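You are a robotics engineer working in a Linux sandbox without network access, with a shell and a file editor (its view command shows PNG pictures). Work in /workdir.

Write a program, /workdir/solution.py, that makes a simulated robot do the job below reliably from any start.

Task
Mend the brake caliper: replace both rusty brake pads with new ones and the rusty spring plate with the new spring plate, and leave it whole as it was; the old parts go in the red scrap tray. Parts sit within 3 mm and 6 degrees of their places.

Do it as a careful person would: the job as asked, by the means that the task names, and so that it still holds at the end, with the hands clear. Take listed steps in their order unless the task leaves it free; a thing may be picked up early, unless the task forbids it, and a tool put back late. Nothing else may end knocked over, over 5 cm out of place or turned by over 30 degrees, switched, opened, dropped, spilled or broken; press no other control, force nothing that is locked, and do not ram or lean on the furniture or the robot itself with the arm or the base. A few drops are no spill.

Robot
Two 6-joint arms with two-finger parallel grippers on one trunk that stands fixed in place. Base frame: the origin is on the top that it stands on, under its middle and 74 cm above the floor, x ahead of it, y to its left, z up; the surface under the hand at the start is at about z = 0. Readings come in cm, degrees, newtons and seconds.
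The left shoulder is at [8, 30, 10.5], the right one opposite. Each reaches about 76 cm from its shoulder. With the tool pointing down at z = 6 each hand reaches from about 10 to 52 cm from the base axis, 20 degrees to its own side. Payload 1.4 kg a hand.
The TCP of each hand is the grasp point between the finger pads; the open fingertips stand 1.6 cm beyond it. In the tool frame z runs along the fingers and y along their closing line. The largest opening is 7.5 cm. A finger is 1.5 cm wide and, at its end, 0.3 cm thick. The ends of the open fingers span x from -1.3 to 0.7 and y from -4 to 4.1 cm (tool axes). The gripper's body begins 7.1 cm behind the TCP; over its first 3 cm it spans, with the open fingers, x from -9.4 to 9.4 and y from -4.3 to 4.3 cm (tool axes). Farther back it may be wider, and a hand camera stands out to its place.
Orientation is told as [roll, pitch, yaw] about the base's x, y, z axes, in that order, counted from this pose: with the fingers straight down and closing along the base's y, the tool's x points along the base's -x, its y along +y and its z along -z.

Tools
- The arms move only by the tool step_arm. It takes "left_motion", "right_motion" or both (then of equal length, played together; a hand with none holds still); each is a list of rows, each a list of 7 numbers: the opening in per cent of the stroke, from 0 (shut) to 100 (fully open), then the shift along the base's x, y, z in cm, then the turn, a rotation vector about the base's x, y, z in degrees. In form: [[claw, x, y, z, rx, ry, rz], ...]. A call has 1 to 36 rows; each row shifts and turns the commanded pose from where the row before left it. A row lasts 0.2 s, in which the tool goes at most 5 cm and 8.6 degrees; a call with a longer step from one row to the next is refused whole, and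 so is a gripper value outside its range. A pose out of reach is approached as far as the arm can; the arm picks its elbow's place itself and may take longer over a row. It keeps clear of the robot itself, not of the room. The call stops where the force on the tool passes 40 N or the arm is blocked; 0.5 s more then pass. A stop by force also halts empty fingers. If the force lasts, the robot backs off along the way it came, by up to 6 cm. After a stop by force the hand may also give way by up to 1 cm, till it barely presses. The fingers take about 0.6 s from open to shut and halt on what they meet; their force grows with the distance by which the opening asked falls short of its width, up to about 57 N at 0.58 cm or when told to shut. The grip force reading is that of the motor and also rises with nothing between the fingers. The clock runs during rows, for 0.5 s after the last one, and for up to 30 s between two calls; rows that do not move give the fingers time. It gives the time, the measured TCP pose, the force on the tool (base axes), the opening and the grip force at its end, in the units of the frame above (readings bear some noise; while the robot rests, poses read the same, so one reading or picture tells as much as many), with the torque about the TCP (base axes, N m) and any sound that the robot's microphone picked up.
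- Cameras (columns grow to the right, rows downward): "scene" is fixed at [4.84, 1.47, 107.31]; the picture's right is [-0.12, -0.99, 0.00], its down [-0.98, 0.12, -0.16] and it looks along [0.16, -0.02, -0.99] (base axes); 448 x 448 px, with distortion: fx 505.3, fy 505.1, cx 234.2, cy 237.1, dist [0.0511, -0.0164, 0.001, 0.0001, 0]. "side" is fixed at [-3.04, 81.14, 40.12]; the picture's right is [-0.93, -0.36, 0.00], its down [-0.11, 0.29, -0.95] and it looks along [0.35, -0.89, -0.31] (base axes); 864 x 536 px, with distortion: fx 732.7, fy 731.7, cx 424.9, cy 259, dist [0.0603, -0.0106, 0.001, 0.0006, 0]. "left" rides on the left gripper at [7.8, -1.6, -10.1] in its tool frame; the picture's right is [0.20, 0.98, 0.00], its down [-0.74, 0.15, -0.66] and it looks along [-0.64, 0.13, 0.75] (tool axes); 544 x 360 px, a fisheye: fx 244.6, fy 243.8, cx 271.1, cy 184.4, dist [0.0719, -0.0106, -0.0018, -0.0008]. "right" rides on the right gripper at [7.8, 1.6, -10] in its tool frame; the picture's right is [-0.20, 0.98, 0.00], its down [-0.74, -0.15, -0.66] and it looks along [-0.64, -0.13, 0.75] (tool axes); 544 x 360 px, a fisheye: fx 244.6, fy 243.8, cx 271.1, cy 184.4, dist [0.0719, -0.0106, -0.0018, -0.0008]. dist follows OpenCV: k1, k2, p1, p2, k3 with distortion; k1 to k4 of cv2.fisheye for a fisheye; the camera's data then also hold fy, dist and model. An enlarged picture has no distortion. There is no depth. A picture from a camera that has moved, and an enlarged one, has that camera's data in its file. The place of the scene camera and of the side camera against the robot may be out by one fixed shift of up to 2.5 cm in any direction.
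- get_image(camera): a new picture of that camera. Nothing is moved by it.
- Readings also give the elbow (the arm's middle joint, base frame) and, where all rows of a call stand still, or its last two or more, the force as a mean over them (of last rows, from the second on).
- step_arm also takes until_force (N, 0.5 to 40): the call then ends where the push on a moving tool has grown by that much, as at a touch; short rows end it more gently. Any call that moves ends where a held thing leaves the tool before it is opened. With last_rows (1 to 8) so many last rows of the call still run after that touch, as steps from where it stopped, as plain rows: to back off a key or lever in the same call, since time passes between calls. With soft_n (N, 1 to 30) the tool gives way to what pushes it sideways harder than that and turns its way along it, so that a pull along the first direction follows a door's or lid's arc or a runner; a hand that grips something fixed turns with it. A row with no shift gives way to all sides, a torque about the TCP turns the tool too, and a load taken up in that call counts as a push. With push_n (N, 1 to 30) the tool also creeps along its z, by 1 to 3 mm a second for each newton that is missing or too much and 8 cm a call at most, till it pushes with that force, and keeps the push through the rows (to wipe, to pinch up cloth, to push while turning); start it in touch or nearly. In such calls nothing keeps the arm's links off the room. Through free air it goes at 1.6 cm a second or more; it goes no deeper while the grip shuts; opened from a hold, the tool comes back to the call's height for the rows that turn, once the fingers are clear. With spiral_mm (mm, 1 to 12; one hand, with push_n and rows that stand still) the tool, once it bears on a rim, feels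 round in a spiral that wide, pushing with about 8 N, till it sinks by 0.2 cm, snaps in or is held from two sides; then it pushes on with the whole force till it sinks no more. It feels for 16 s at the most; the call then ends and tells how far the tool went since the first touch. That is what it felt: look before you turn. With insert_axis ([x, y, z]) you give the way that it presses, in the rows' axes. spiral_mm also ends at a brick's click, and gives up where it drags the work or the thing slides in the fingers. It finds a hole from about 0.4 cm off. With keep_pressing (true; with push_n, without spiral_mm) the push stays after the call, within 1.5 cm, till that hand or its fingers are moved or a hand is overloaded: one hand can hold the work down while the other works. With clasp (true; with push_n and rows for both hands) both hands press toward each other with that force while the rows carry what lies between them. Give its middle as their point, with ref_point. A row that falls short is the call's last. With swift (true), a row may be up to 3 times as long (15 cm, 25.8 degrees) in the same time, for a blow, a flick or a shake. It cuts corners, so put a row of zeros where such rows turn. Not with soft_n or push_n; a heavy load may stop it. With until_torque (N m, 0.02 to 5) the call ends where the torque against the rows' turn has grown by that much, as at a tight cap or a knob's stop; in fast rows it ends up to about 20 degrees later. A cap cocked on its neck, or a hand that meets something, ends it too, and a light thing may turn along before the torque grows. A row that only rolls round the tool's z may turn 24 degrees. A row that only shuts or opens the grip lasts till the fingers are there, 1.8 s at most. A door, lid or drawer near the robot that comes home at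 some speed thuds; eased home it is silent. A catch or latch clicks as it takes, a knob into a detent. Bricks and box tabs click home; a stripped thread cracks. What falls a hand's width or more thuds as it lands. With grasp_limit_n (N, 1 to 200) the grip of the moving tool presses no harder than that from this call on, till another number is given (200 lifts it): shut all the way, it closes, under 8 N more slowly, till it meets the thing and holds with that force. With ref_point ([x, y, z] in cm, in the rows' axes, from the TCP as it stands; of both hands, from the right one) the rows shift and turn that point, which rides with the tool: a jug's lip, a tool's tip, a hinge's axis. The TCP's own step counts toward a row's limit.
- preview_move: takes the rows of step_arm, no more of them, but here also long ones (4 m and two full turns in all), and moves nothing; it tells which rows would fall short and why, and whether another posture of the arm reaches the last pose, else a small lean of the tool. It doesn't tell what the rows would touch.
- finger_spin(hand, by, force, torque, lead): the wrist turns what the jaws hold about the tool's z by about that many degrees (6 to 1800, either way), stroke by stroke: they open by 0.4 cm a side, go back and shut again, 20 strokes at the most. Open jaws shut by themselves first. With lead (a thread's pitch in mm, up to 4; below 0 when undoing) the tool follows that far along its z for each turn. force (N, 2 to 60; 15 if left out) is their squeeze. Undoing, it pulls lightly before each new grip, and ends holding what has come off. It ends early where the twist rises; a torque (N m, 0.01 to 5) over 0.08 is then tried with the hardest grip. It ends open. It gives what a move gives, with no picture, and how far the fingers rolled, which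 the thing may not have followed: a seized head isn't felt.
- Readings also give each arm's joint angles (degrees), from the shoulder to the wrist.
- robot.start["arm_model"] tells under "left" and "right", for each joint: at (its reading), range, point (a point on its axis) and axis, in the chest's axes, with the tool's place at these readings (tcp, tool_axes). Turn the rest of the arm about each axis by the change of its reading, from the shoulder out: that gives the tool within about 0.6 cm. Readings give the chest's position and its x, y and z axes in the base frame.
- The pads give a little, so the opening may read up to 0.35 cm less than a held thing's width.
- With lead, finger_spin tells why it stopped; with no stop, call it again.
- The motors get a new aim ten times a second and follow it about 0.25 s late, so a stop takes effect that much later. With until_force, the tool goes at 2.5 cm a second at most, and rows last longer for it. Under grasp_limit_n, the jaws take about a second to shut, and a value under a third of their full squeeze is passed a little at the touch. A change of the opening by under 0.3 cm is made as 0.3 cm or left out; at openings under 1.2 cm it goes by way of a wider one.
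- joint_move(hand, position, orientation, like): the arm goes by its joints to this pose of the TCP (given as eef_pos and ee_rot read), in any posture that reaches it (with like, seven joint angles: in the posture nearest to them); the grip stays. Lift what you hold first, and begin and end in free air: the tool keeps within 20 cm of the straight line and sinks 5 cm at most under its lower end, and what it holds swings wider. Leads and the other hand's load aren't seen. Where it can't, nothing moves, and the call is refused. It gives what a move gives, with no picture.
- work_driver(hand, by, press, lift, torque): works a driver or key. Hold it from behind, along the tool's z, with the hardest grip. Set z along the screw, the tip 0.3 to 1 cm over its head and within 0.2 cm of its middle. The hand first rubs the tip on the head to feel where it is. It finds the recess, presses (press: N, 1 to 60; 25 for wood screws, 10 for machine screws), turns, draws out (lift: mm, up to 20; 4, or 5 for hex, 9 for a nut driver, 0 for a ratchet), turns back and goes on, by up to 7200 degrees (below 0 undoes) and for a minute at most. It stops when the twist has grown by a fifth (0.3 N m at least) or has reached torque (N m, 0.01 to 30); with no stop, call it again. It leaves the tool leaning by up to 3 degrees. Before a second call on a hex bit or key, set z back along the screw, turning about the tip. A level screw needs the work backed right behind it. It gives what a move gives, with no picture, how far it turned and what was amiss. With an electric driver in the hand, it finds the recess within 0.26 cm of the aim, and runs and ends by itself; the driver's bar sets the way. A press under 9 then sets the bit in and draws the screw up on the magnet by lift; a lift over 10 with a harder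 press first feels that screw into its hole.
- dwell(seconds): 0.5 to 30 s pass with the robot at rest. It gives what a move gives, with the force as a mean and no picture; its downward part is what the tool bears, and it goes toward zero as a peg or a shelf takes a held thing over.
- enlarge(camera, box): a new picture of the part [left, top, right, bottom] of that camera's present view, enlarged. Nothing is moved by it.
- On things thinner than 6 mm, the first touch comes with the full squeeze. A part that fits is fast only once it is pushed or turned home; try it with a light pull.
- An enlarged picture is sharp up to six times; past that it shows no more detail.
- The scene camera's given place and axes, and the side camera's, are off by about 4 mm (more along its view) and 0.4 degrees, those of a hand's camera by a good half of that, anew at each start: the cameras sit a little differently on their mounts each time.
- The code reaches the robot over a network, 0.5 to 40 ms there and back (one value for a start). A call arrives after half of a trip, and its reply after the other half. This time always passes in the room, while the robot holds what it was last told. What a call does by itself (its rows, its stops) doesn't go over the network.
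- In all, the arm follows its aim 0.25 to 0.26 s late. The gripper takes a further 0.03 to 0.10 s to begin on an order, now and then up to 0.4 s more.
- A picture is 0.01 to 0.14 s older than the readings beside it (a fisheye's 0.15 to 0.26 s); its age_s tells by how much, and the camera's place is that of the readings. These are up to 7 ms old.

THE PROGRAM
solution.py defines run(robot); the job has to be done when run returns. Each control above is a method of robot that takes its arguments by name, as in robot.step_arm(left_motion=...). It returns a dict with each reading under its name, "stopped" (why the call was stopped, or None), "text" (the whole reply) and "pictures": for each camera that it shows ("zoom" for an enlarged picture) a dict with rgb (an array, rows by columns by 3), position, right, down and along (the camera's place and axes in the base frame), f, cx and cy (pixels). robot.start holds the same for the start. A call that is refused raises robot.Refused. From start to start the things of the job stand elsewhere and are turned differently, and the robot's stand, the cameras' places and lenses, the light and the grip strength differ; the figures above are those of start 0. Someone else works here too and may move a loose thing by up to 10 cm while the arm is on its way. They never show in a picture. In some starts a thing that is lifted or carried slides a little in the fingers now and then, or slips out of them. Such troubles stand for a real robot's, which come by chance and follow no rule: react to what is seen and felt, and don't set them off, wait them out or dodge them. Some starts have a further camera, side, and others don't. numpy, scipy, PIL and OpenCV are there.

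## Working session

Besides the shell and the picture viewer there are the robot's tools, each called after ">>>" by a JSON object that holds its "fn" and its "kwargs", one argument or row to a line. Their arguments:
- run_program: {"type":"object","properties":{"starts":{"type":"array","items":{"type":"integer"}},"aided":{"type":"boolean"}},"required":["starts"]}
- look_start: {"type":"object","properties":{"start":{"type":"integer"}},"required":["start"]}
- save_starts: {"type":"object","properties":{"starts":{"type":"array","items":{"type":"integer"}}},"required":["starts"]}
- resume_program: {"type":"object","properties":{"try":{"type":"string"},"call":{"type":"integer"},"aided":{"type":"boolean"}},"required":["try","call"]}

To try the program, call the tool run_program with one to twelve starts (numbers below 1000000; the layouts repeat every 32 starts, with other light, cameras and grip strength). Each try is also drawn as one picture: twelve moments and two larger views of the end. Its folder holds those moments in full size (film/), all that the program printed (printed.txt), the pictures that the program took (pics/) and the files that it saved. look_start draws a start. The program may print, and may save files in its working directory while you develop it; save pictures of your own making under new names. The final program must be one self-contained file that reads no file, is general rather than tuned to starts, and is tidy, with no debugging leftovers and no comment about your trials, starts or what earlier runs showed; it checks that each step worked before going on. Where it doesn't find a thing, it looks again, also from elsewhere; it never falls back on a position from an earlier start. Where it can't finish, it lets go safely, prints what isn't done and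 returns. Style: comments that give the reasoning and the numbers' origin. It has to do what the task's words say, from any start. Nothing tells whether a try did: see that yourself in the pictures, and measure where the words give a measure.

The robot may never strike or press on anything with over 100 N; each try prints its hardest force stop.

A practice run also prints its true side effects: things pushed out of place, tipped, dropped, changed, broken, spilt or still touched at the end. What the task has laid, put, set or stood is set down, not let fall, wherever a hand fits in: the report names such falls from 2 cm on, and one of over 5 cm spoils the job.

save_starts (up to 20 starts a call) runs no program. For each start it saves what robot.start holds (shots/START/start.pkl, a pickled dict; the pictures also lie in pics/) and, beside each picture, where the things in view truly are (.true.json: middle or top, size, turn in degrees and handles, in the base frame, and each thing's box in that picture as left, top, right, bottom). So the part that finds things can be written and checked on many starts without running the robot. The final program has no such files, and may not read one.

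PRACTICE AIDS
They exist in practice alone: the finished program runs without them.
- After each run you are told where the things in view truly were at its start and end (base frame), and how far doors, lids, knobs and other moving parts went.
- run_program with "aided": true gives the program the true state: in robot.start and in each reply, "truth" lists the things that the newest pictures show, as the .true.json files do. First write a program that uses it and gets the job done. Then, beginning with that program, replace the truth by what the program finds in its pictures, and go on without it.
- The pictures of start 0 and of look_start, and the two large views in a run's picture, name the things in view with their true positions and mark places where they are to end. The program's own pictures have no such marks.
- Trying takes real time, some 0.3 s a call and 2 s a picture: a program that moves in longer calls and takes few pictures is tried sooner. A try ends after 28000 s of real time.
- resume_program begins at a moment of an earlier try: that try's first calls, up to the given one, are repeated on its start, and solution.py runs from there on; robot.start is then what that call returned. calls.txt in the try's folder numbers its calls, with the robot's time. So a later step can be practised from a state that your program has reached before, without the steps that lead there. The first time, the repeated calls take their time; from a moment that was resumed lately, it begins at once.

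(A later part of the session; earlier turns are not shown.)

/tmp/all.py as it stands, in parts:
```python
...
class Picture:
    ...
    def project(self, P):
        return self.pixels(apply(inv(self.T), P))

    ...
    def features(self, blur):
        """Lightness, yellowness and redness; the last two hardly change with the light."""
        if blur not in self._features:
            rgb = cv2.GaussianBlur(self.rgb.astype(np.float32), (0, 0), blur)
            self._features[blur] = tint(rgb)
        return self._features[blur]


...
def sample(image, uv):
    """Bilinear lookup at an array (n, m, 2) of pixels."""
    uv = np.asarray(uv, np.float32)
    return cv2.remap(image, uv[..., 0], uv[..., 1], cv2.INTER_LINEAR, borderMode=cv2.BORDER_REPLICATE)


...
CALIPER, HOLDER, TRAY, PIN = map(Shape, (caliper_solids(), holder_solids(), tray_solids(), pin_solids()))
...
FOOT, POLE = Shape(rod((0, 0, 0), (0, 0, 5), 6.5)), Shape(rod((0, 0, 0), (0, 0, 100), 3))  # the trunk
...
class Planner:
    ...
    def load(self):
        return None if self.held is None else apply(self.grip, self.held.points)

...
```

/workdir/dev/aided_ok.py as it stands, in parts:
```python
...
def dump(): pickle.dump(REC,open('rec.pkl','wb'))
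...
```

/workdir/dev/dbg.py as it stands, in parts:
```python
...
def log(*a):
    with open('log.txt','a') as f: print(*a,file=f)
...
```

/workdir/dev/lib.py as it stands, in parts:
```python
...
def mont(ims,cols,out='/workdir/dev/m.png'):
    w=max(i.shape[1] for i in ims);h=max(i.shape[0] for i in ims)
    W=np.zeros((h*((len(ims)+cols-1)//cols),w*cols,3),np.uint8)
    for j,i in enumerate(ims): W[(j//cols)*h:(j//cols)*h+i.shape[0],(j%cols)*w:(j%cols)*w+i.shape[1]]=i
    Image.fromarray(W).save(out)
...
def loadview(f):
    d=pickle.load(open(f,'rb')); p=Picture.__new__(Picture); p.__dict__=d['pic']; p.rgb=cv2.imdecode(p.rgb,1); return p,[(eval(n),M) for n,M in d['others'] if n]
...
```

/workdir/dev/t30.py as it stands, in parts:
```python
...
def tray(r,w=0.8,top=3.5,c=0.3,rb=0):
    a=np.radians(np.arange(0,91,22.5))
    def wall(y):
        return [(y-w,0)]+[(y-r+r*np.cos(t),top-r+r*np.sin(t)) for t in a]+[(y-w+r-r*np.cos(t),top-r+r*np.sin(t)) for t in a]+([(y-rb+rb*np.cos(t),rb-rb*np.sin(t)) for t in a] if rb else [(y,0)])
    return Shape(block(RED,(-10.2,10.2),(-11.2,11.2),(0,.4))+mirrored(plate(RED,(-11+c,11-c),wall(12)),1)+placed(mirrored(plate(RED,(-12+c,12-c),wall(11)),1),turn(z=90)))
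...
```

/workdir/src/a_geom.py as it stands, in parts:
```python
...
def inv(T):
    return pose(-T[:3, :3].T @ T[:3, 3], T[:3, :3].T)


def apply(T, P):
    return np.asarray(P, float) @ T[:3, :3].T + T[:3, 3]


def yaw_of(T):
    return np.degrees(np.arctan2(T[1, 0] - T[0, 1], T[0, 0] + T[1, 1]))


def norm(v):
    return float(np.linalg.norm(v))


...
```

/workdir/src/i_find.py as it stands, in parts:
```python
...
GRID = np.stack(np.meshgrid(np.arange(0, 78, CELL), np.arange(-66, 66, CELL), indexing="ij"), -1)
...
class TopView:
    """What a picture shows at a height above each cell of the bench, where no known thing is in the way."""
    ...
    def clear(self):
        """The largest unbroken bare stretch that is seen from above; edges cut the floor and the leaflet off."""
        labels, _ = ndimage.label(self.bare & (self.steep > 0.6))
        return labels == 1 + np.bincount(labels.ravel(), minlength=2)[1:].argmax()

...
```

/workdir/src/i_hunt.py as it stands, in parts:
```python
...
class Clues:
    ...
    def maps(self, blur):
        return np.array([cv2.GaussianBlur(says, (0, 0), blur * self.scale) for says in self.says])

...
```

View /workdir/runs/036_start232/film.png

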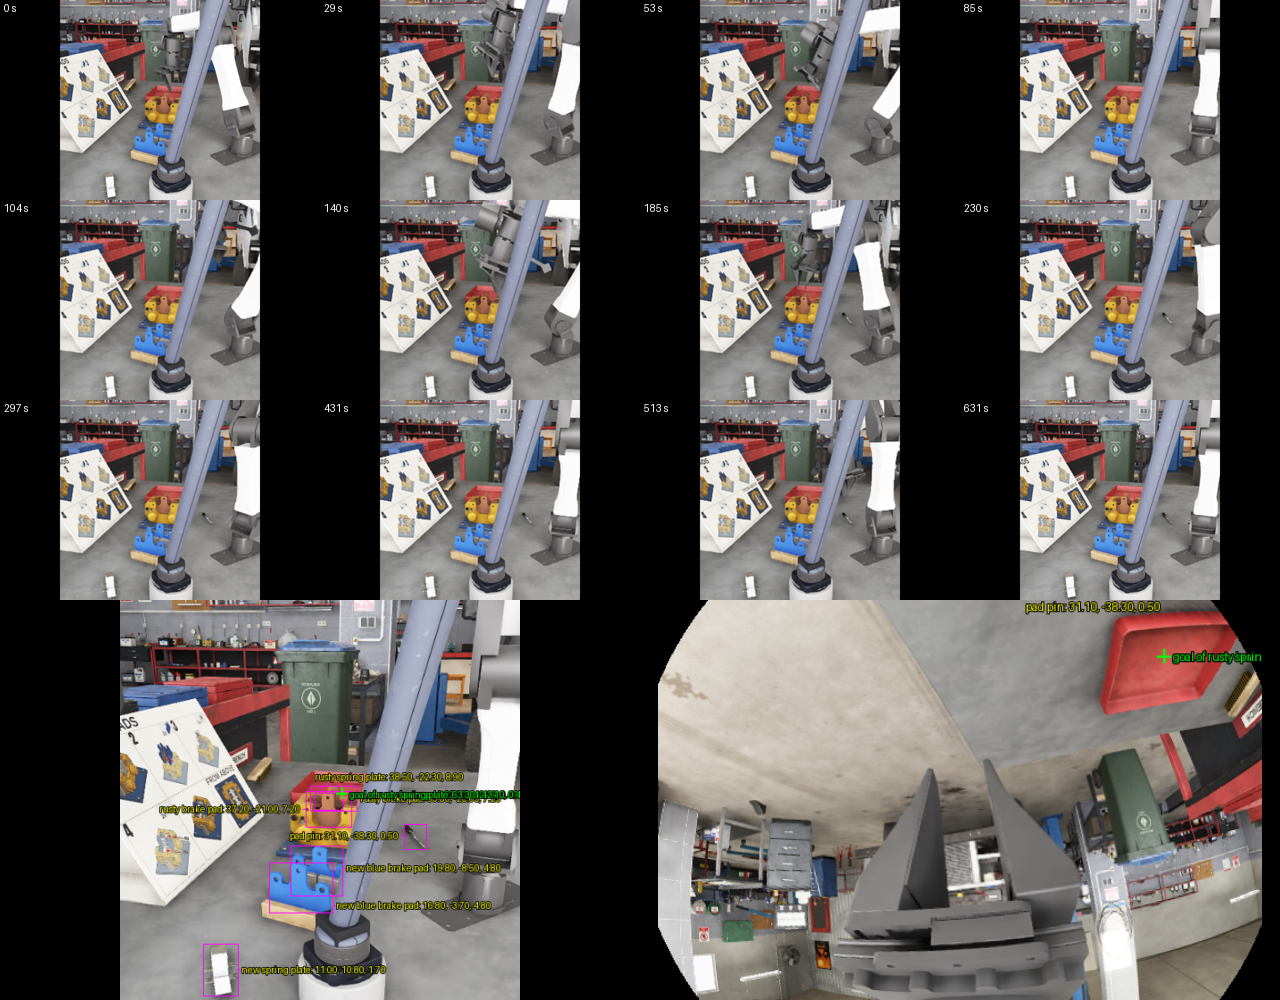

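```bash
cd /workdir; cat > dev/t50.py <<'E'
exec(open('/workdir/dev/lib.py').read())
d=sys.argv[1]; ims=[]; maps=[]
for f in sorted(glob.glob(d+'/f0[0-3]*_view.pkl'))[1:]:
    pic,known=loadview(f); known+= [(FOOT,np.eye(4))]
    tv=TopView(pic,0,known); c=tv.clear()
    uv=pic.project(np.dstack([GRID,np.zeros(GRID.shape[:2])]))
    top=sample(pic.rgb,uv)*tv.seen[...,None]
    o=top.copy(); o[c]=(o[c]*.6+np.array([0,100,0])).astype(np.uint8)
    maps.append(cv2.resize(np.vstack([top[::-1,::-1],o[::-1,::-1]]).astype(np.uint8),None,fx=1.5,fy=1.5)); print(f,c.sum())
mont(maps,4)
E
python3 dev/t50.py runs/036_start232
```

```text
runs/036_start232/f016_view.pkl 92
runs/036_start232/f020_view.pkl 48
runs/036_start232/f021_view.pkl 4321
runs/036_start232/f022_view.pkl 5665
runs/036_start232/f023_view.pkl 1296
runs/036_start232/f024_view.pkl 2857
runs/036_start232/f025_view.pkl 5926
```

View /workdir/dev/m.png

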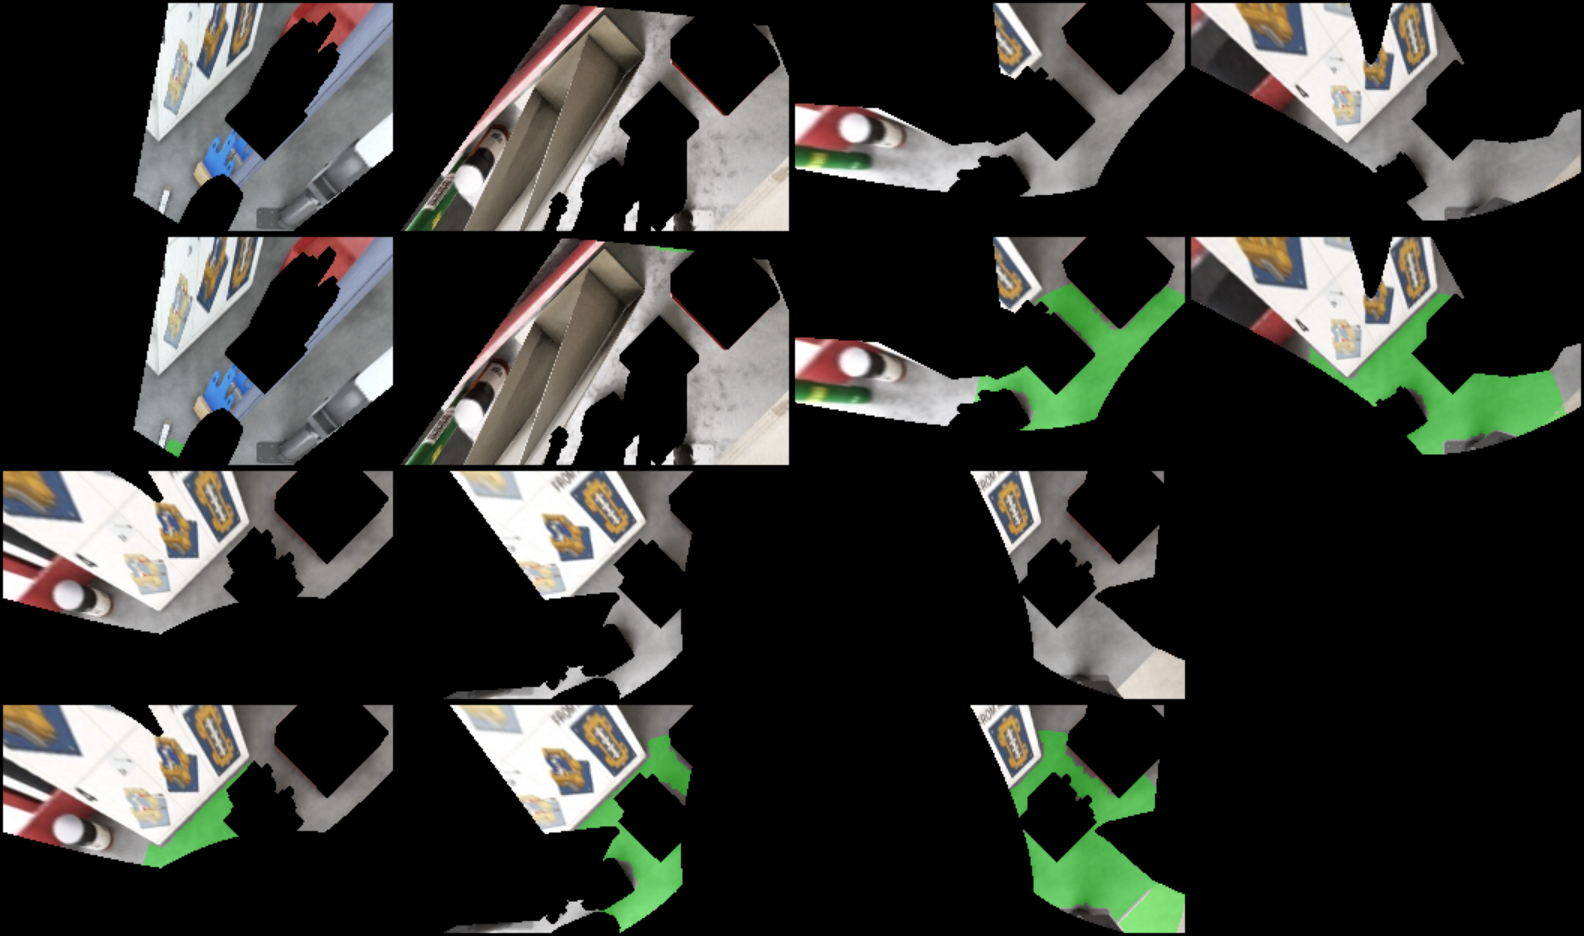

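```bash
cd /workdir; cat > dev/t51.py <<'E'
exec(open('/workdir/dev/lib.py').read())
import re
out=[]
for d in sorted(glob.glob('runs/0[23][0-9]_start*')):
    if not os.path.exists(d+'/log.txt'): continue
    L=open(d+'/log.txt').read()
    m=re.search(r'===== seek tray.*?\n(.*?)===== remove_pin',L,re.S)
    if not m: continue
    views=[]
    for n in re.findall(r'(f\d+_view)',m.group(1)):
        if not os.path.exists(d+'/'+n+'.pkl'): continue
        try: pic,known=loadview(d+'/'+n+'.pkl')
        except Exception as e: continue
        C=[T for s,T in known if s is CALIPER]
        if not C: continue
        known+=[(FOOT,np.eye(4))]
        tv=TopView(pic,0,known)
        uv=pic.project(np.dstack([GRID,np.zeros(GRID.shape[:2])]))
        views.append(dict(n=n,tv=tv,C=C[0],look=sample(pic.features(1.0),uv).astype(np.float16),top=sample(pic.rgb,uv),model=pic.model))
    if views: out.append((d,views)); print(d,len(views),flush=True)
pickle.dump([(d,[{**v,'tv':v['tv'].__dict__} for v in vs]) for d,vs in out],open('dev/views.pkl','wb'))
E
time python3 dev/t51.py | tail -3; ls -la dev/views.pkl
```

```text
runs/036_start247 6
runs/036_start249 7
runs/036_start253 6
-rw-r--r-- 1 agent agent 548471819 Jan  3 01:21 dev/views.pkl
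real	0m22.068s
user	0m39.468s
sys	0m2.374s
```

```bash
cd /workdir; cat > dev/t52.py <<'E'
exec(open('/workdir/dev/lib.py').read())
D=pickle.load(open('dev/views.pkl','rb'))
G=np.dstack([GRID,np.zeros(GRID.shape[:2])])
def largest(m):
    l,_=ndimage.label(m); return l==1+np.bincount(l.ravel(),minlength=2)[1:].argmax()
def old(v): t=v['tv']; return largest(t['bare']&(t['steep']>.6))
def neck(v,r=3):
    t=v['tv']; m=t['bare']&(t['steep']>.6)
    # only real edges are widened
    wall=ndimage.binary_dilation(t['seen']&~t['bare'],iterations=r)
    return ndimage.binary_dilation(largest(m&~wall),iterations=r,mask=m)
def hue(v,h=.1):
    t=v['tv']; return largest(t['bare']&(t['steep']>.6)&(np.linalg.norm(t['hue'],axis=-1)<h))
for d,vs in D:
    C=vs[-1]['C']; R=C[:3,:3]
    # bench edge side
    yl=apply(inv(C),G)[...,1]
    if apply(inv(C),(0,0,0))[1]>0: yl=-yl
    off=yl<-42
    res=[]
    for f in (old,neck,hue):
        u=np.any([f(v) for v in vs],0); res.append('%5d/%4d'%((u&~off).sum(),(u&off).sum()))
    fl=[(np.median(v['tv']['hue'][m],axis=0).round(2).tolist(),round(float(np.median(v['look'][m][:,0])-np.median(v['look'][old(v)][:,0])),2)) for v in vs for m in [off&v['tv']['seen']&(v['tv']['steep']>.6)] if m.sum()>100]
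    print(d[5:],'%4.0f'%yaw_of(C),*res,fl)
E
python3 dev/t52.py 2>&1 | cut -c1-200
```

```text
023_start37  -91  8586/   0  8219/   0  8585/   0 []
023_start41  -44  8585/   2  8168/   2  8568/   2 []
024_start67  -45  9167/   0  9217/   0  9108/   0 []
024_start73  -45 11532/   4  9071/   4 11522/   4 [([0.03999999910593033, 0.029999999329447746], 0.39)]
024_start80  -45  8551/   0  8490/   0  8536/   0 []
025_start100  -45 11004/   0  9576/   0 10985/   0 []
025_start102  -89 10077/   0  8771/   0 10073/   0 []
025_start104  -44 13889/  35 13593/   0 13882/  35 [([0.05999999865889549, 0.03999999910593033], 0.36)]
025_start106  -90 16333/   0 16231/   0 16326/   0 []
025_start111  -90 13742/   0 12937/   0 13718/   0 []
025_start113  -45 13819/   4 12967/   0 13798/   4 [([0.05999999865889549, 0.03999999910593033], 0.38)]
025_start115  -90  9169/   0  9141/   0  9169/   0 []
025_start118  -90 14406/   0 14167/   0 14389/   0 []
025_start124  -90 13888/   0 13654/   0 13877/   0 []
025_start96  -89  8331/   0  8210/   0  8330/   0 []
025_start97  -90  7361/   0  6407/   0  7359/   0 []
025_start98  -89  8844/   0  8491/   0  8843/   0 []
026_start129  -90 15354/   0 15183/   0 15333/   0 []
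026_start131  -45 14565/   0 14097/   0 14545/   0 [([0.0, 0.009999999776482582], 0.66), ([0.1899999976158142, 0.3100000023841858], -0.47), ([0.05999999865889549, 0.03999999910593033], 0.45)]
026_start136  -45 14105/ 692 13961/ 692 14097/ 692 [([-0.009999999776482582, 0.009999999776482582], 0.59), ([0.05999999865889549, 0.05000000074505806], 0.34)]
026_start138  -90 10701/   0 10120/   0 10421/   0 []
026_start140  -45 13041/ 600 12651/   0 13029/ 600 [([0.029999999329447746, 0.019999999552965164], 0.35), ([0.09000000357627869, 0.05000000074505806], 0.19), ([0.029999999329447746, 0.0199999995529651
026_start142  -90 14092/   0 13691/   0 14136/   0 []
026_start145  -45 14787/ 738 14448/ 738 14759/ 738 [([-0.0, 0.009999999776482582], 0.29), ([0.03999999910593033, 0.019999999552965164], 0.33)]
026_start148  -45 12702/ 177 11431/ 177 12674/ 177 [([0.03999999910593033, 0.029999999329447746], 0.35), ([0.05999999865889549, 0.03999999910593033], 0.26), ([0.05000000074505806, 0.029999999329447746
026_start150  -90 15172/   0 13496/   0 15148/   0 []
026_start152  -90 15642/   0 15486/   0 15640/   0 []
026_start155  -90 21234/   0 20571/   0 20453/   0 []
026_start158  -90 10304/   0  9023/   0 10303/   0 []
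027_start28  -90 15100/   0 14890/   0 15094/   0 []
027_start30  -89 10606/   0 10318/   0 10601/   0 []
027_start5  -91 14577/   0 13351/   0 14552/   0 []
027_start9  -45 11887/ 785  9564/ 768 11879/ 785 [([0.03999999910593033, 0.019999999552965164], 0.43), ([0.03999999910593033, 0.019999999552965164], 0.37)]
028_start14  -90 20862/   0 20438/   0 20080/   0 []
028_start15  -90 15910/   0 15469/   0 15895/   0 []
028_start20  -45 13758/   0  9849/   0 13737/   0 [([0.05000000074505806, 0.03999999910593033], 0.31), ([0.03999999910593033, 0.03999999910593033], 0.4)]
028_start22  -91  9662/   0  9634/   0  9659/   0 []
028_start28  -91 15102/   0 14970/   0 15096/   0 []
028_start3  -45  9963/   0  9892/   0  9932/   0 [([0.07000000029802322, 0.05000000074505806], 0.45)]
028_start30  -89 10565/   0  9809/   0 10564/   0 []
028_start5  -90 14582/   0 13390/   0 14573/   0 []
029_start15  -90 15885/   0 15451/   0 15877/   0 []
029_start20  -45 14026/ 155  9860/   0 13993/ 155 [([0.05000000074505806, 0.03999999910593033], 0.3), ([0.03999999910593033, 0.029999999329447746], 0.4)]
029_start22  -90  9618/   0  9597/   0  9615/   0 []
029_start3  -45  9998/   0  9904/   0  9952/   0 [([0.07000000029802322, 0.03999999910593033], 0.45)]
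029_start30  -89 10527/   0  9265/   0 10525/   0 []
029_start5  -91 14608/   0 13371/   0 14585/   0 []
030_start167  -90 12527/   0 12215/   0 12508/   0 []
030_start171  -90  9714/   0  9674/   0  9700/   0 []
030_start173  -44 13196/  13 12995/  13 13189/  13 [([0.05000000074505806, 0.03999999910593033], 0.35), ([0.05999999865889549, 0.03999999910593033], 0.38)]
030_start176  -45 11587/ 404 11234/   0 11562/ 404 [([0.03999999910593033, 0.029999999329447746], 0.18)]
030_start178  -89 11196/   0 11039/   0 11341/   0 []
030_start179  -90 17883/   0 17401/   0 17869/   0 []
030_start181  -89 13922/   0 13765/   0 13910/   0 []
030_start183  -90  9811/   0  9641/   0  9808/   0 []
030_start185  -45 13440/ 714 12246/   0 13430/ 714 [([0.05000000074505806, 0.029999999329447746], 0.39), ([0.05000000074505806, 0.03999999910593033], 0.34)]
030_start186  -90 12232/   0 10921/   0 12226/   0 []
030_start189  -89 11093/   0 11065/   0 11093/   0 []
030_start191  -90 13629/   0 13214/   0 13626/   0 []
032_start193  -90 17188/   0 16992/   0 17187/   0 []
032_start196  -45 10868/   0  9135/   0 10862/   0 [([0.03999999910593033, 0.019999999552965164], 0.45)]
032_start199  -90 13379/   0 12401/   0 13375/   0 []
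032_start202  -90 10895/   0 10314/   0 11123/   0 []
032_start205  -45 10819/  12 10437/  12 10688/   0 [([0.07000000029802322, 0.05000000074505806], 0.33)]
032_start214  -91 14186/   0 13972/   0 14179/   0 []
036_start224  -90 18525/   0 18342/   0 18520/   0 []
036_start225  -90  9492/   0  9372/   0  9465/   0 []
036_start227  -45 13999/ 730 13309/   0 13973/ 730 [([0.05000000074505806, 0.029999999329447746], 0.35), ([0.03999999910593033, 0.029999999329447746], 0.36)]
036_start230  -89 10615/   0 10458/   0 10611/   0 []
036_start232  -45  9353/ 687  9258/ 687  9322/ 687 [([0.05000000074505806, 0.029999999329447746], 0.3)]
036_start235  -89 11857/   0 11807/   0 11851/   0 []
036_start237  -45 14512/  20 14088/  20 14461/  20 [([0.07999999821186066, 0.05000000074505806], 0.24), ([0.05000000074505806, 0.029999999329447746], 0.41)]
036_start240  -45 12931/ 385 12194/   0 12875/ 385 [([0.07000000029802322, 0.03999999910593033], 0.24), ([0.05000000074505806, 0.029999999329447746], 0.36)]
036_start243  -90 16471/   0 15778/   0 16455/   0 []
036_start247  -89 10061/   0 10002/   0 10060/   0 []
036_start249  -45 13454/ 743 12190/ 743 13452/ 743 [([0.05999999865889549, 0.029999999329447746], 0.34), ([0.05999999865889549, 0.03999999910593033], 0.3)]
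036_start253  -90  9774/   0  9723/   0  9773/   0 []
```

```bash
cd /workdir; cat > dev/t53.py <<'E'
exec(open('/workdir/dev/lib.py').read())
D=pickle.load(open('dev/views.pkl','rb'))
G=np.dstack([GRID,np.zeros(GRID.shape[:2])])
def largest(m):
    l,_=ndimage.label(m); return l==1+np.bincount(l.ravel(),minlength=2)[1:].argmax()
ims=[]
for d,vs in D:
    if not any(d.endswith(k) for k in ('036_start232','036_start249','026_start136','026_start145','027_start9','026_start148')): continue
    C=vs[-1]['C']; yl=apply(inv(C),G)[...,1]
    if apply(inv(C),(0,0,0))[1]>0: yl=-yl
    off=yl<-42
    for v in vs:
        t=v['tv']; c=largest(t['bare']&(t['steep']>.6))
        if (c&off).sum()>100:
            top=v['top']*t['seen'][...,None]; o=top.copy(); o[c]=(o[c]*.6+np.array([0,100,0])).astype(np.uint8); o[t['seen']&~t['bare']]=(255,0,0)
            ims.append(cv2.resize(np.vstack([a[:80,:100][::-1,::-1] for a in (top,o)]).astype(np.uint8),None,fx=2.5,fy=2.5,interpolation=cv2.INTER_NEAREST)); print(d,v['n'])
mont(ims,6)
E
python3 dev/t53.py
```

```text
runs/026_start136 f025_view
runs/026_start145 f025_view
runs/026_start148 f022_view
runs/027_start9 f025_view
runs/036_start232 f025_view
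runs/036_start249 f025_view
```

View /workdir/dev/m.png

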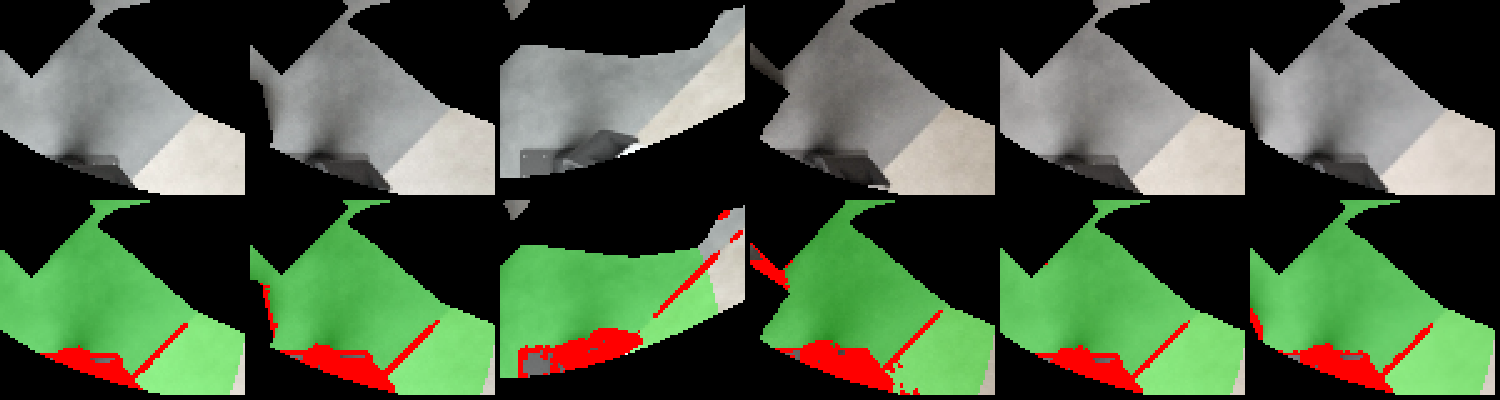

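```bash
cd /workdir; cat > dev/t54.py <<'E'
exec(open('/workdir/dev/lib.py').read())
D=pickle.load(open('dev/views.pkl','rb'))
G=np.dstack([GRID,np.zeros(GRID.shape[:2])])
def largest(m):
    l,_=ndimage.label(m); return l==1+np.bincount(l.ravel(),minlength=2)[1:].argmax()
def old(v): t=v['tv']; return largest(t['bare']&(t['steep']>.6))
def mk(th,hw,r=2,s=1.0):
    def f(v):
        t=v['tv']; m=t['bare']&(t['steep']>.6)
        key=('g',hw,s)
        if key not in v:
            L=v['look'].astype(np.float32)
            v[key]=np.sqrt(sum((w*ndimage.gaussian_gradient_magnitude(L[...,k],s))**2 for k,w in enumerate((1,hw,hw)))).astype(np.float16)
        return ndimage.binary_dilation(largest(m&(v[key]<th)),iterations=r,mask=m)
    return f
F={'old':old}
for th,hw in [(.03,0),(.02,0),(.015,0),(.04,3),(.03,3),(.025,3),(.02,3),(.04,5),(.03,5)]: F[str((th,hw))]=mk(th,hw)
R={k:[] for k in F}
for d,vs in D:
    C=vs[-1]['C']; yl=apply(inv(C),G)[...,1]
    if apply(inv(C),(0,0,0))[1]>0: yl=-yl
    off=yl<-42.5
    for k,f in F.items():
        u=np.any([f(v) for v in vs],0); R[k].append(((u&~off).sum(),(u&off).sum()))
    for v in vs:
        for k in [k for k in v if isinstance(k,tuple)]: del v[k]
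o=np.array(R['old'])
for k,r in R.items():
    r=np.array(r); print(k,'cover mean %.2f min %.2f'%((r[:,0]/o[:,0]).mean(),(r[:,0]/o[:,0]).min()),'leaks',np.sort(r[:,1])[::-1][:8])
E
time python3 dev/t54.py
```

```text
old cover mean 1.00 min 1.00 leaks [733 713 707 687 667 657 637 574]
(0.03, 0) cover mean 0.91 min 0.69 leaks [6 2 0 0 0 0 0 0]
(0.02, 0) cover mean 0.73 min 0.42 leaks [0 0 0 0 0 0 0 0]
(0.015, 0) cover mean 0.57 min 0.31 leaks [637 613   0   0   0   0   0   0]
(0.04, 3) cover mean 0.95 min 0.80 leaks [0 0 0 0 0 0 0 0]
(0.03, 3) cover mean 0.85 min 0.49 leaks [0 0 0 0 0 0 0 0]
(0.025, 3) cover mean 0.77 min 0.43 leaks [0 0 0 0 0 0 0 0]
(0.02, 3) cover mean 0.66 min 0.39 leaks [810   0   0   0   0   0   0   0]
(0.04, 5) cover mean 0.90 min 0.51 leaks [0 0 0 0 0 0 0 0]
(0.03, 5) cover mean 0.77 min 0.44 leaks [810   0   0   0   0   0   0   0]
real	0m5.791s
user	0m5.638s
sys	0m0.316s
```

```bash
cd /workdir; sed -i 's/^for th,hw in .*: F\[/for th,hw in [(.06,3),(.05,3),(.045,3),(.04,3),(.035,3),(.05,4),(.06,5)]: F[/' dev/t54.py; python3 dev/t54.py; for d in runs/0{25,26,30,36}_start*; do if grep -q "caliper.*, -4[456])" $d/log.txt; then echo $d $(awk '/===== scrap/{exit} /set_down  push/{a=$0} /PIN sight /{print a}' $d/log.txt | sed 's/.*H \[\([^]]*\)\].*/[\1]/'); fi; done
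```

```text
old cover mean 1.00 min 1.00 leaks [733 713 707 687 667 657 637 574]
(0.06, 3) cover mean 0.98 min 0.92 leaks [0 0 0 0 0 0 0 0]
(0.05, 3) cover mean 0.97 min 0.91 leaks [0 0 0 0 0 0 0 0]
(0.045, 3) cover mean 0.96 min 0.87 leaks [0 0 0 0 0 0 0 0]
(0.04, 3) cover mean 0.95 min 0.80 leaks [0 0 0 0 0 0 0 0]
(0.035, 3) cover mean 0.92 min 0.68 leaks [0 0 0 0 0 0 0 0]
(0.05, 4) cover mean 0.97 min 0.87 leaks [0 0 0 0 0 0 0 0]
(0.06, 5) cover mean 0.97 min 0.88 leaks [0 0 0 0 0 0 0 0]
runs/025_start100 [-24.2 11.3 1.04] [ 18.08 -21.14 1.11]
runs/025_start104 [ 9.57 -21.1 1.07] [ 11.65 -33.02 0.96]
runs/025_start113
runs/026_start131 [ 9.65 -20.93 1.25] [-21.3 9.26 1.31]
runs/026_start136 [ 9.54 -20.86 1.02] [ 20.39 -23.42 1.12]
runs/026_start140 [ 9.15 -20.5 1.09] [ 13.66 -30.08 0.89]
runs/026_start145 [ 9.05 -20.7 1.03] [ 15.6 -27.83 1.01]
runs/026_start148 [ 23.11 -21.73 1.18] [ 34.08 -28.89 1.34]
runs/030_start173 [ 9.96 -20.48 1.02] [ 14.34 -29.96 1.15]
runs/030_start176 [ 14.9 -19.34 0.96] [ 15.18 -28.77 0.92]
runs/030_start185 [ 11.48 -19. 1.28] [ 15.94 -28.59 0.98]
runs/036_start227 [ 9.55 -20.8 0.83] [-21.35 9.26 1.28]
runs/036_start232 [ 9.33 -15.9 1.14] [ 4.79 -44.53 0.88] [ 4.79 -44.53 0.88] [ 4.79 -44.53 0.88] [ 4.79 -44.53 0.88] [ 4.79 -44.53 0.88] [ 4.79 -44.53 0.88] [ 4.79 -44.53 0.88] [ 4.79 -44.53 0.88]
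runs/036_start237 [ 9.84 -20.23 1.15] [-34.6 4.93 1.21]
runs/036_start240 [-18.31 12.8 1.46] [ 12.75 -16.74 1.33]
runs/036_start249 [ 11.67 -18.9 1.15] [ 13.82 -30.7 0.87]
```

```bash
cd /workdir; sed -n '369,381p;391,400p;451,460p;472,490p' runs/036_start240/log.txt | cut -c1-190; echo; grep -v "stops so far" runs/036_start225/log.txt | grep -n "TROUBLE\|>>\|agree\|hold \|=====" | cut -c1-220 | sed -n 12,90p
```

```text
===== pick new spring plate  #378 765s
  hold wanted 1.6 tip [0.  0.  1.9] dir [ 0.37  0.   -0.93] world dir [-0.15  0.34 -0.93] x [ 0.36 -0.85 -0.37] 0s
    reaches   travel T [-42.46  15.94   8.69] e [0.1  0.38 0.8 ] [ 0.5 -0.2 -0.1] f [  7. -11.  -4.] w 2.78  #379
  f080_NEW_SPRING sight 0.51 736 [-0.05  0.1   0.25 -0.02 -0.34 -0.17]
    settle    glide  T [-42.66  15.46   6.72] e [-0.12  0.03  0.49] [-0.2  0.1 -0.1] f [-7. 10.  2.] w 2.78  #382
    settle    glide  T [-42.74  15.69   6.71] e [-0.2   0.25  0.48] [ 0.2  0.2 -0. ] f [-5.  6.  1.] w 2.78  #383
    settle    glide  T [-42.75  15.65   6.69] e [-0.21  0.22  0.46] [ 0.3  0.2 -0. ] f [-0.  0. -3.] w 2.78  #384
    settle    glide  T [-42.8   15.6    6.74] e [-0.25  0.17  0.51] [0.4 0.3 0. ] f [-7. 11.  2.] w 2.78  #385
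    settle    glide  T [-42.76  15.59   6.72] e [-0.22  0.16  0.49] [0.4 0.2 0. ] f [-2.  3.  0.] w 2.78  #386
    close_on  push   T [-42.76  15.63   6.18] e [-0.08  0.09  0.48] [ 0.1  0.2 -0.1] f [-7. 10.  1.] w 2.78  #387
TROUBLE the fingers met something at the new spring plate @fetch,g,pick,close_on #387
===== withdraw #387 778s
===== relocate new spring plate #387 778s
    reaches   travel T [-42.78  15.91   8.42] e [-0.2   0.35  0.54] [ 0.3 -0.  -0.1] f [  8. -10.  -4.] w 2.78  #397
  f082_NEW_SPRING sight 0.53 748 [ 0.03  0.22  0.24 -0.09 -0.29  0.08]
    settle    glide  T [-42.92  15.63   6.62] e [-0.24  0.26  0.39] [0.2 0.1 0.1] f [-7. 10.  2.] w 2.78  #400
    settle    glide  T [-42.9   15.86   6.69] e [-0.23  0.49  0.47] [ 0.6  0.4 -0. ] f [ 1. -1. -2.] w 2.78  #401
    settle    glide  T [-42.94  15.81   6.72] e [-0.27  0.45  0.5 ] [0.6 0.4 0. ] f [-4.  7.  1.] w 2.78  #402
    settle    glide  T [-42.94  15.8    6.72] e [-0.26  0.44  0.5 ] [0.6 0.4 0. ] f [-4.  7.  1.] w 2.78  #403
    settle    glide  T [-42.92  15.83   6.72] e [-0.24  0.47  0.5 ] [ 0.6  0.4 -0.1] f [-6.  9.  1.] w 2.78  #404
    close_on  push   T [-43.02  15.79   6.22] e [-0.17  0.11  0.53] [0.  0.1 0.1] f [-5.  8.  2.] w 2.78  #405
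TROUBLE the fingers met something at the new spring plate @fetch,g,pick,close_on #405
===== withdraw #405 817s
  hold wanted 1.6 tip [0.  0.  1.9] dir [ 0.31  0.   -0.95] world dir [-0.12  0.28 -0.95] x [ 0.37 -0.88 -0.31] 0s
    reaches   travel T [-42.7   15.72   8.53] e [-0.02  0.11  0.61] [ 0.1 -0.2  0.2] f [  7. -10.  -3.] w 2.78  #452
  f088_NEW_SPRING sight 0.51 750 [-0.09  0.13  0.24 -0.07 -0.28 -0.09]
    settle    glide  T [-42.76  15.46   6.69] e [-0.13  0.    0.44] [ 0.  0. -0.] f [-7. 11.  2.] w 2.78  #455
    settle    glide  T [-42.95  15.89   6.99] e [-0.32  0.44  0.74] [ 0.9  0.6 -0.1] f [-1.  2. -0.] w 2.78  #456
    settle    glide  T [-42.94  15.92   7.  ] e [-0.3   0.46  0.75] [ 0.9  0.6 -0. ] f [ 5. -6. -4.] w 2.78  #457
    settle    glide  T [-43.04  15.9    7.03] e [-0.4   0.44  0.78] [1.  0.7 0. ] f [ 6. -7. -3.] w 2.78  #458
    settle    glide  T [-42.98  15.92   7.03] e [-0.35  0.47  0.78] [ 1.   0.7 -0.1] f [-2.  3.  1.] w 2.78  #459
    close_on  push   T [-42.97  15.9    6.33] e [-0.1   0.13  0.42] [-0.1 -0.1  0. ] f [-7. 11.  2.] w 2.78  #460
TROUBLE the fingers met something at the new spring plate @fetch,g,pick,close_on #460
  hold wanted 1.6 tip [0.  0.  1.9] dir [ 0.37  0.   -0.93] world dir [-0.15  0.34 -0.93] x [ 0.36 -0.85 -0.37] 0s
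    reaches   travel T [-42.49  15.67   8.32] e [0.09 0.11 0.44] [ 0.2 -0.2 -0.2] f [  7. -10.  -3.] w 2.78  #471
  f090_NEW_SPRING sight 0.51 756 [ 0.03  0.19  0.27 -0.08 -0.31  0.06]
    settle    glide  T [-42.9   15.52   6.52] e [-0.24  0.14  0.28] [0.2 0.  0.2] f [-2.  4. -1.] w 2.78  #474
    settle    glide  T [-42.81  15.63   6.55] e [-0.15  0.25  0.3 ] [0.3 0.3 0. ] f [-7. 10.  2.] w 2.78  #475
    settle    glide  T [-42.92  15.63   6.59] e [-0.26  0.24  0.34] [0.5 0.3 0.1] f [-3.  6. -0.] w 2.78  #476
    settle    glide  T [-42.84  15.64   6.61] e [-0.18  0.26  0.36] [0.5 0.3 0. ] f [-7.  9.  2.] w 2.78  #477
    settle    glide  T [-42.82  15.65   6.61] e [-0.16  0.27  0.36] [0.5 0.4 0. ] f [-7.  9.  1.] w 2.78  #478
    close_on  push   T [-42.79  15.56   5.35] e [-0.05  0.04  0.22] [-0.2 -0.1  0. ] f [-7.  8.  1.] w 2.78  #479
    close_on  push   T [-42.66  15.41   3.93] e [-0.    0.03  0.28] [-0.2 -0.1  0. ] f [-7.  9.  2.] w 2.78  #480
    pick      lift   H [-43.44  16.18   1.39] e [-0.22  0.4   0.36] [ 0.8  0.6 -0.1] f [ 0. -2. -3.] w 1.54  #482
    pick      lift   H [-43.4   15.97   2.32] e [-0.2   0.21  0.55] [0.4 0.2 0. ] f [ 3. -3. -3.] w 1.54  #483
    pick      lift   H [-43.43  15.94   2.95] e [-0.23  0.18  0.43] [0.4 0.2 0.1] f [ 1. -1. -3.] w 1.54  #484
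    pick      lift   H [-43.45  16.08   3.87] e [-0.24  0.31  0.6 ] [ 0.7  0.4 -0. ] f [ 2. -2. -3.] w 1.54  #485
  f091_NEW_SPRING <genexpr> 0.54 797 [-0.    0.02  0.13  0.29 -0.44 -0.17]
  grip change [-0.03  0.   -0.13 -0.2  -0.44  0.27]
    reaches   travel H [ 0.18  0.23 13.09] e [-0.17  0.16  0.09] [ 1.4 -0.  -0.2] f [-1.  2.  1.] w 1.54  #489
  f092_CALIPER sight_caliper 0.58 568 [ 0.11 -0.01  0.01 -0.06 -0.2  -0.13]
  f093_NEW_SPRING <genexpr> 0.51 773 [-0.   -0.01  0.03  0.03  0.36  0.01]

202:===== scrap rusty pad #229 640s
231:===== fit_pad new pad #261 677s
232:===== pick new pad  #261 678s
233:  hold wanted 0.5 tip [-0.25  0.    6.6 ] dir [ 0.   -0.34 -0.94] world dir [ 0.29  0.18 -0.94] x [-0.81 -0.48 -0.34] 0s
272:===== fit_pad new pad #304 728s
273:===== pick new pad  #304 728s
274:  hold wanted 0.5 tip [-0.25  0.    6.6 ] dir [ 0.    0.34 -0.94] world dir [ 0.29  0.18 -0.94] x [-0.81 -0.48 -0.34] 0s
312:===== fit_spring new spring plate #345 773s
313:===== pick new spring plate  #345 773s
314:  hold makeshift 1.8 tip [-0.    3.22  0.93] dir [-0.   -0.97  0.26] world dir [ 0.67 -0.15 -0.73] x [-0.71  0.16 -0.69] 8s
315:   >> stopped in row 26 (left hand): the force on the tool passed its limit at 40 N (the readings are from after the stop); the commanded pose is now the measured one
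316:TROUBLE the move was stopped: stopped in row 26 (left hand): the force on the tool passed its limit at 40 N (the readings are from after the stop); the commanded pose is now the measured one @sail,play,play,send #346
318:===== withdraw #346 790s
319:===== relocate new spring plate #346 790s
324:     agree 0.15 [55.9  36.6   8.98] up [ 0.45  0.85 -0.28] apart 1.02 31s
338:     agree 0.08 [39.5  40.62  1.27] up [ 0.75 -0.03  0.66] apart 1.19 22s
344:     agree 0.23 [53.31 29.51  9.2 ] up [-0.02  0.71  0.7 ] apart 1.14 26s
351:     agree 0.14 [61.59 58.93  7.34] up [ 0.84 -0.5   0.22] apart 1.19 21s
357:     agree 0.21 [27.02 51.44  3.71] up [-0.25  0.6  -0.76] apart 1.14 14s
364:     agree 0.20 [53.08 32.59  8.15] up [-0.2  -0.98  0.08] apart 0.70 18s
370:     agree 0.08 [37.89 40.73  1.49] up [-0.01 -0.05  1.  ] apart 0.67 19s
377:     agree 0.59 [24.95 52.32  2.06] up [ 0.01 -0.    1.  ] apart 1.18 13s
379:===== fit_spring new spring plate #438 1232s
380:===== pick new spring plate  #438 1232s
381:  hold wanted 1.6 tip [0.  0.  1.9] dir [ 0.31  0.   -0.95] world dir [ 0.31 -0.02 -0.95] x [-0.95  0.07 -0.31] 0s
415:===== fit_pin pin #475 1292s
416:===== pick pin  #475 1292s
417:  hold wanted 1.26 tip [ 1.46  0.   -0.5 ] dir [ 0.12  0.   -0.99] world dir [ 0.16  0.06 -0.98] x [-0.92 -0.35 -0.17] 0s
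457:   >> heard: snap
464:===== fit_pin pin #525 1352s
465:===== pick pin  #525 1352s
466:  hold wanted 1.26 tip [ 1.46  0.   -0.5 ] dir [ 0.12  0.   -0.99] world dir [ 0.02  0.17 -0.99] x [-0.1  -0.98 -0.17] 0s
482:TROUBLE a pose is out of reach @fit_pin,thread_pin,glide,angles #544
483:===== withdraw #544 1386s
485:===== fit_pin pin #545 1387s
525:   >> heard: snap
532:===== stand_back #592 1439s
533:===== withdraw #592 1439s
```

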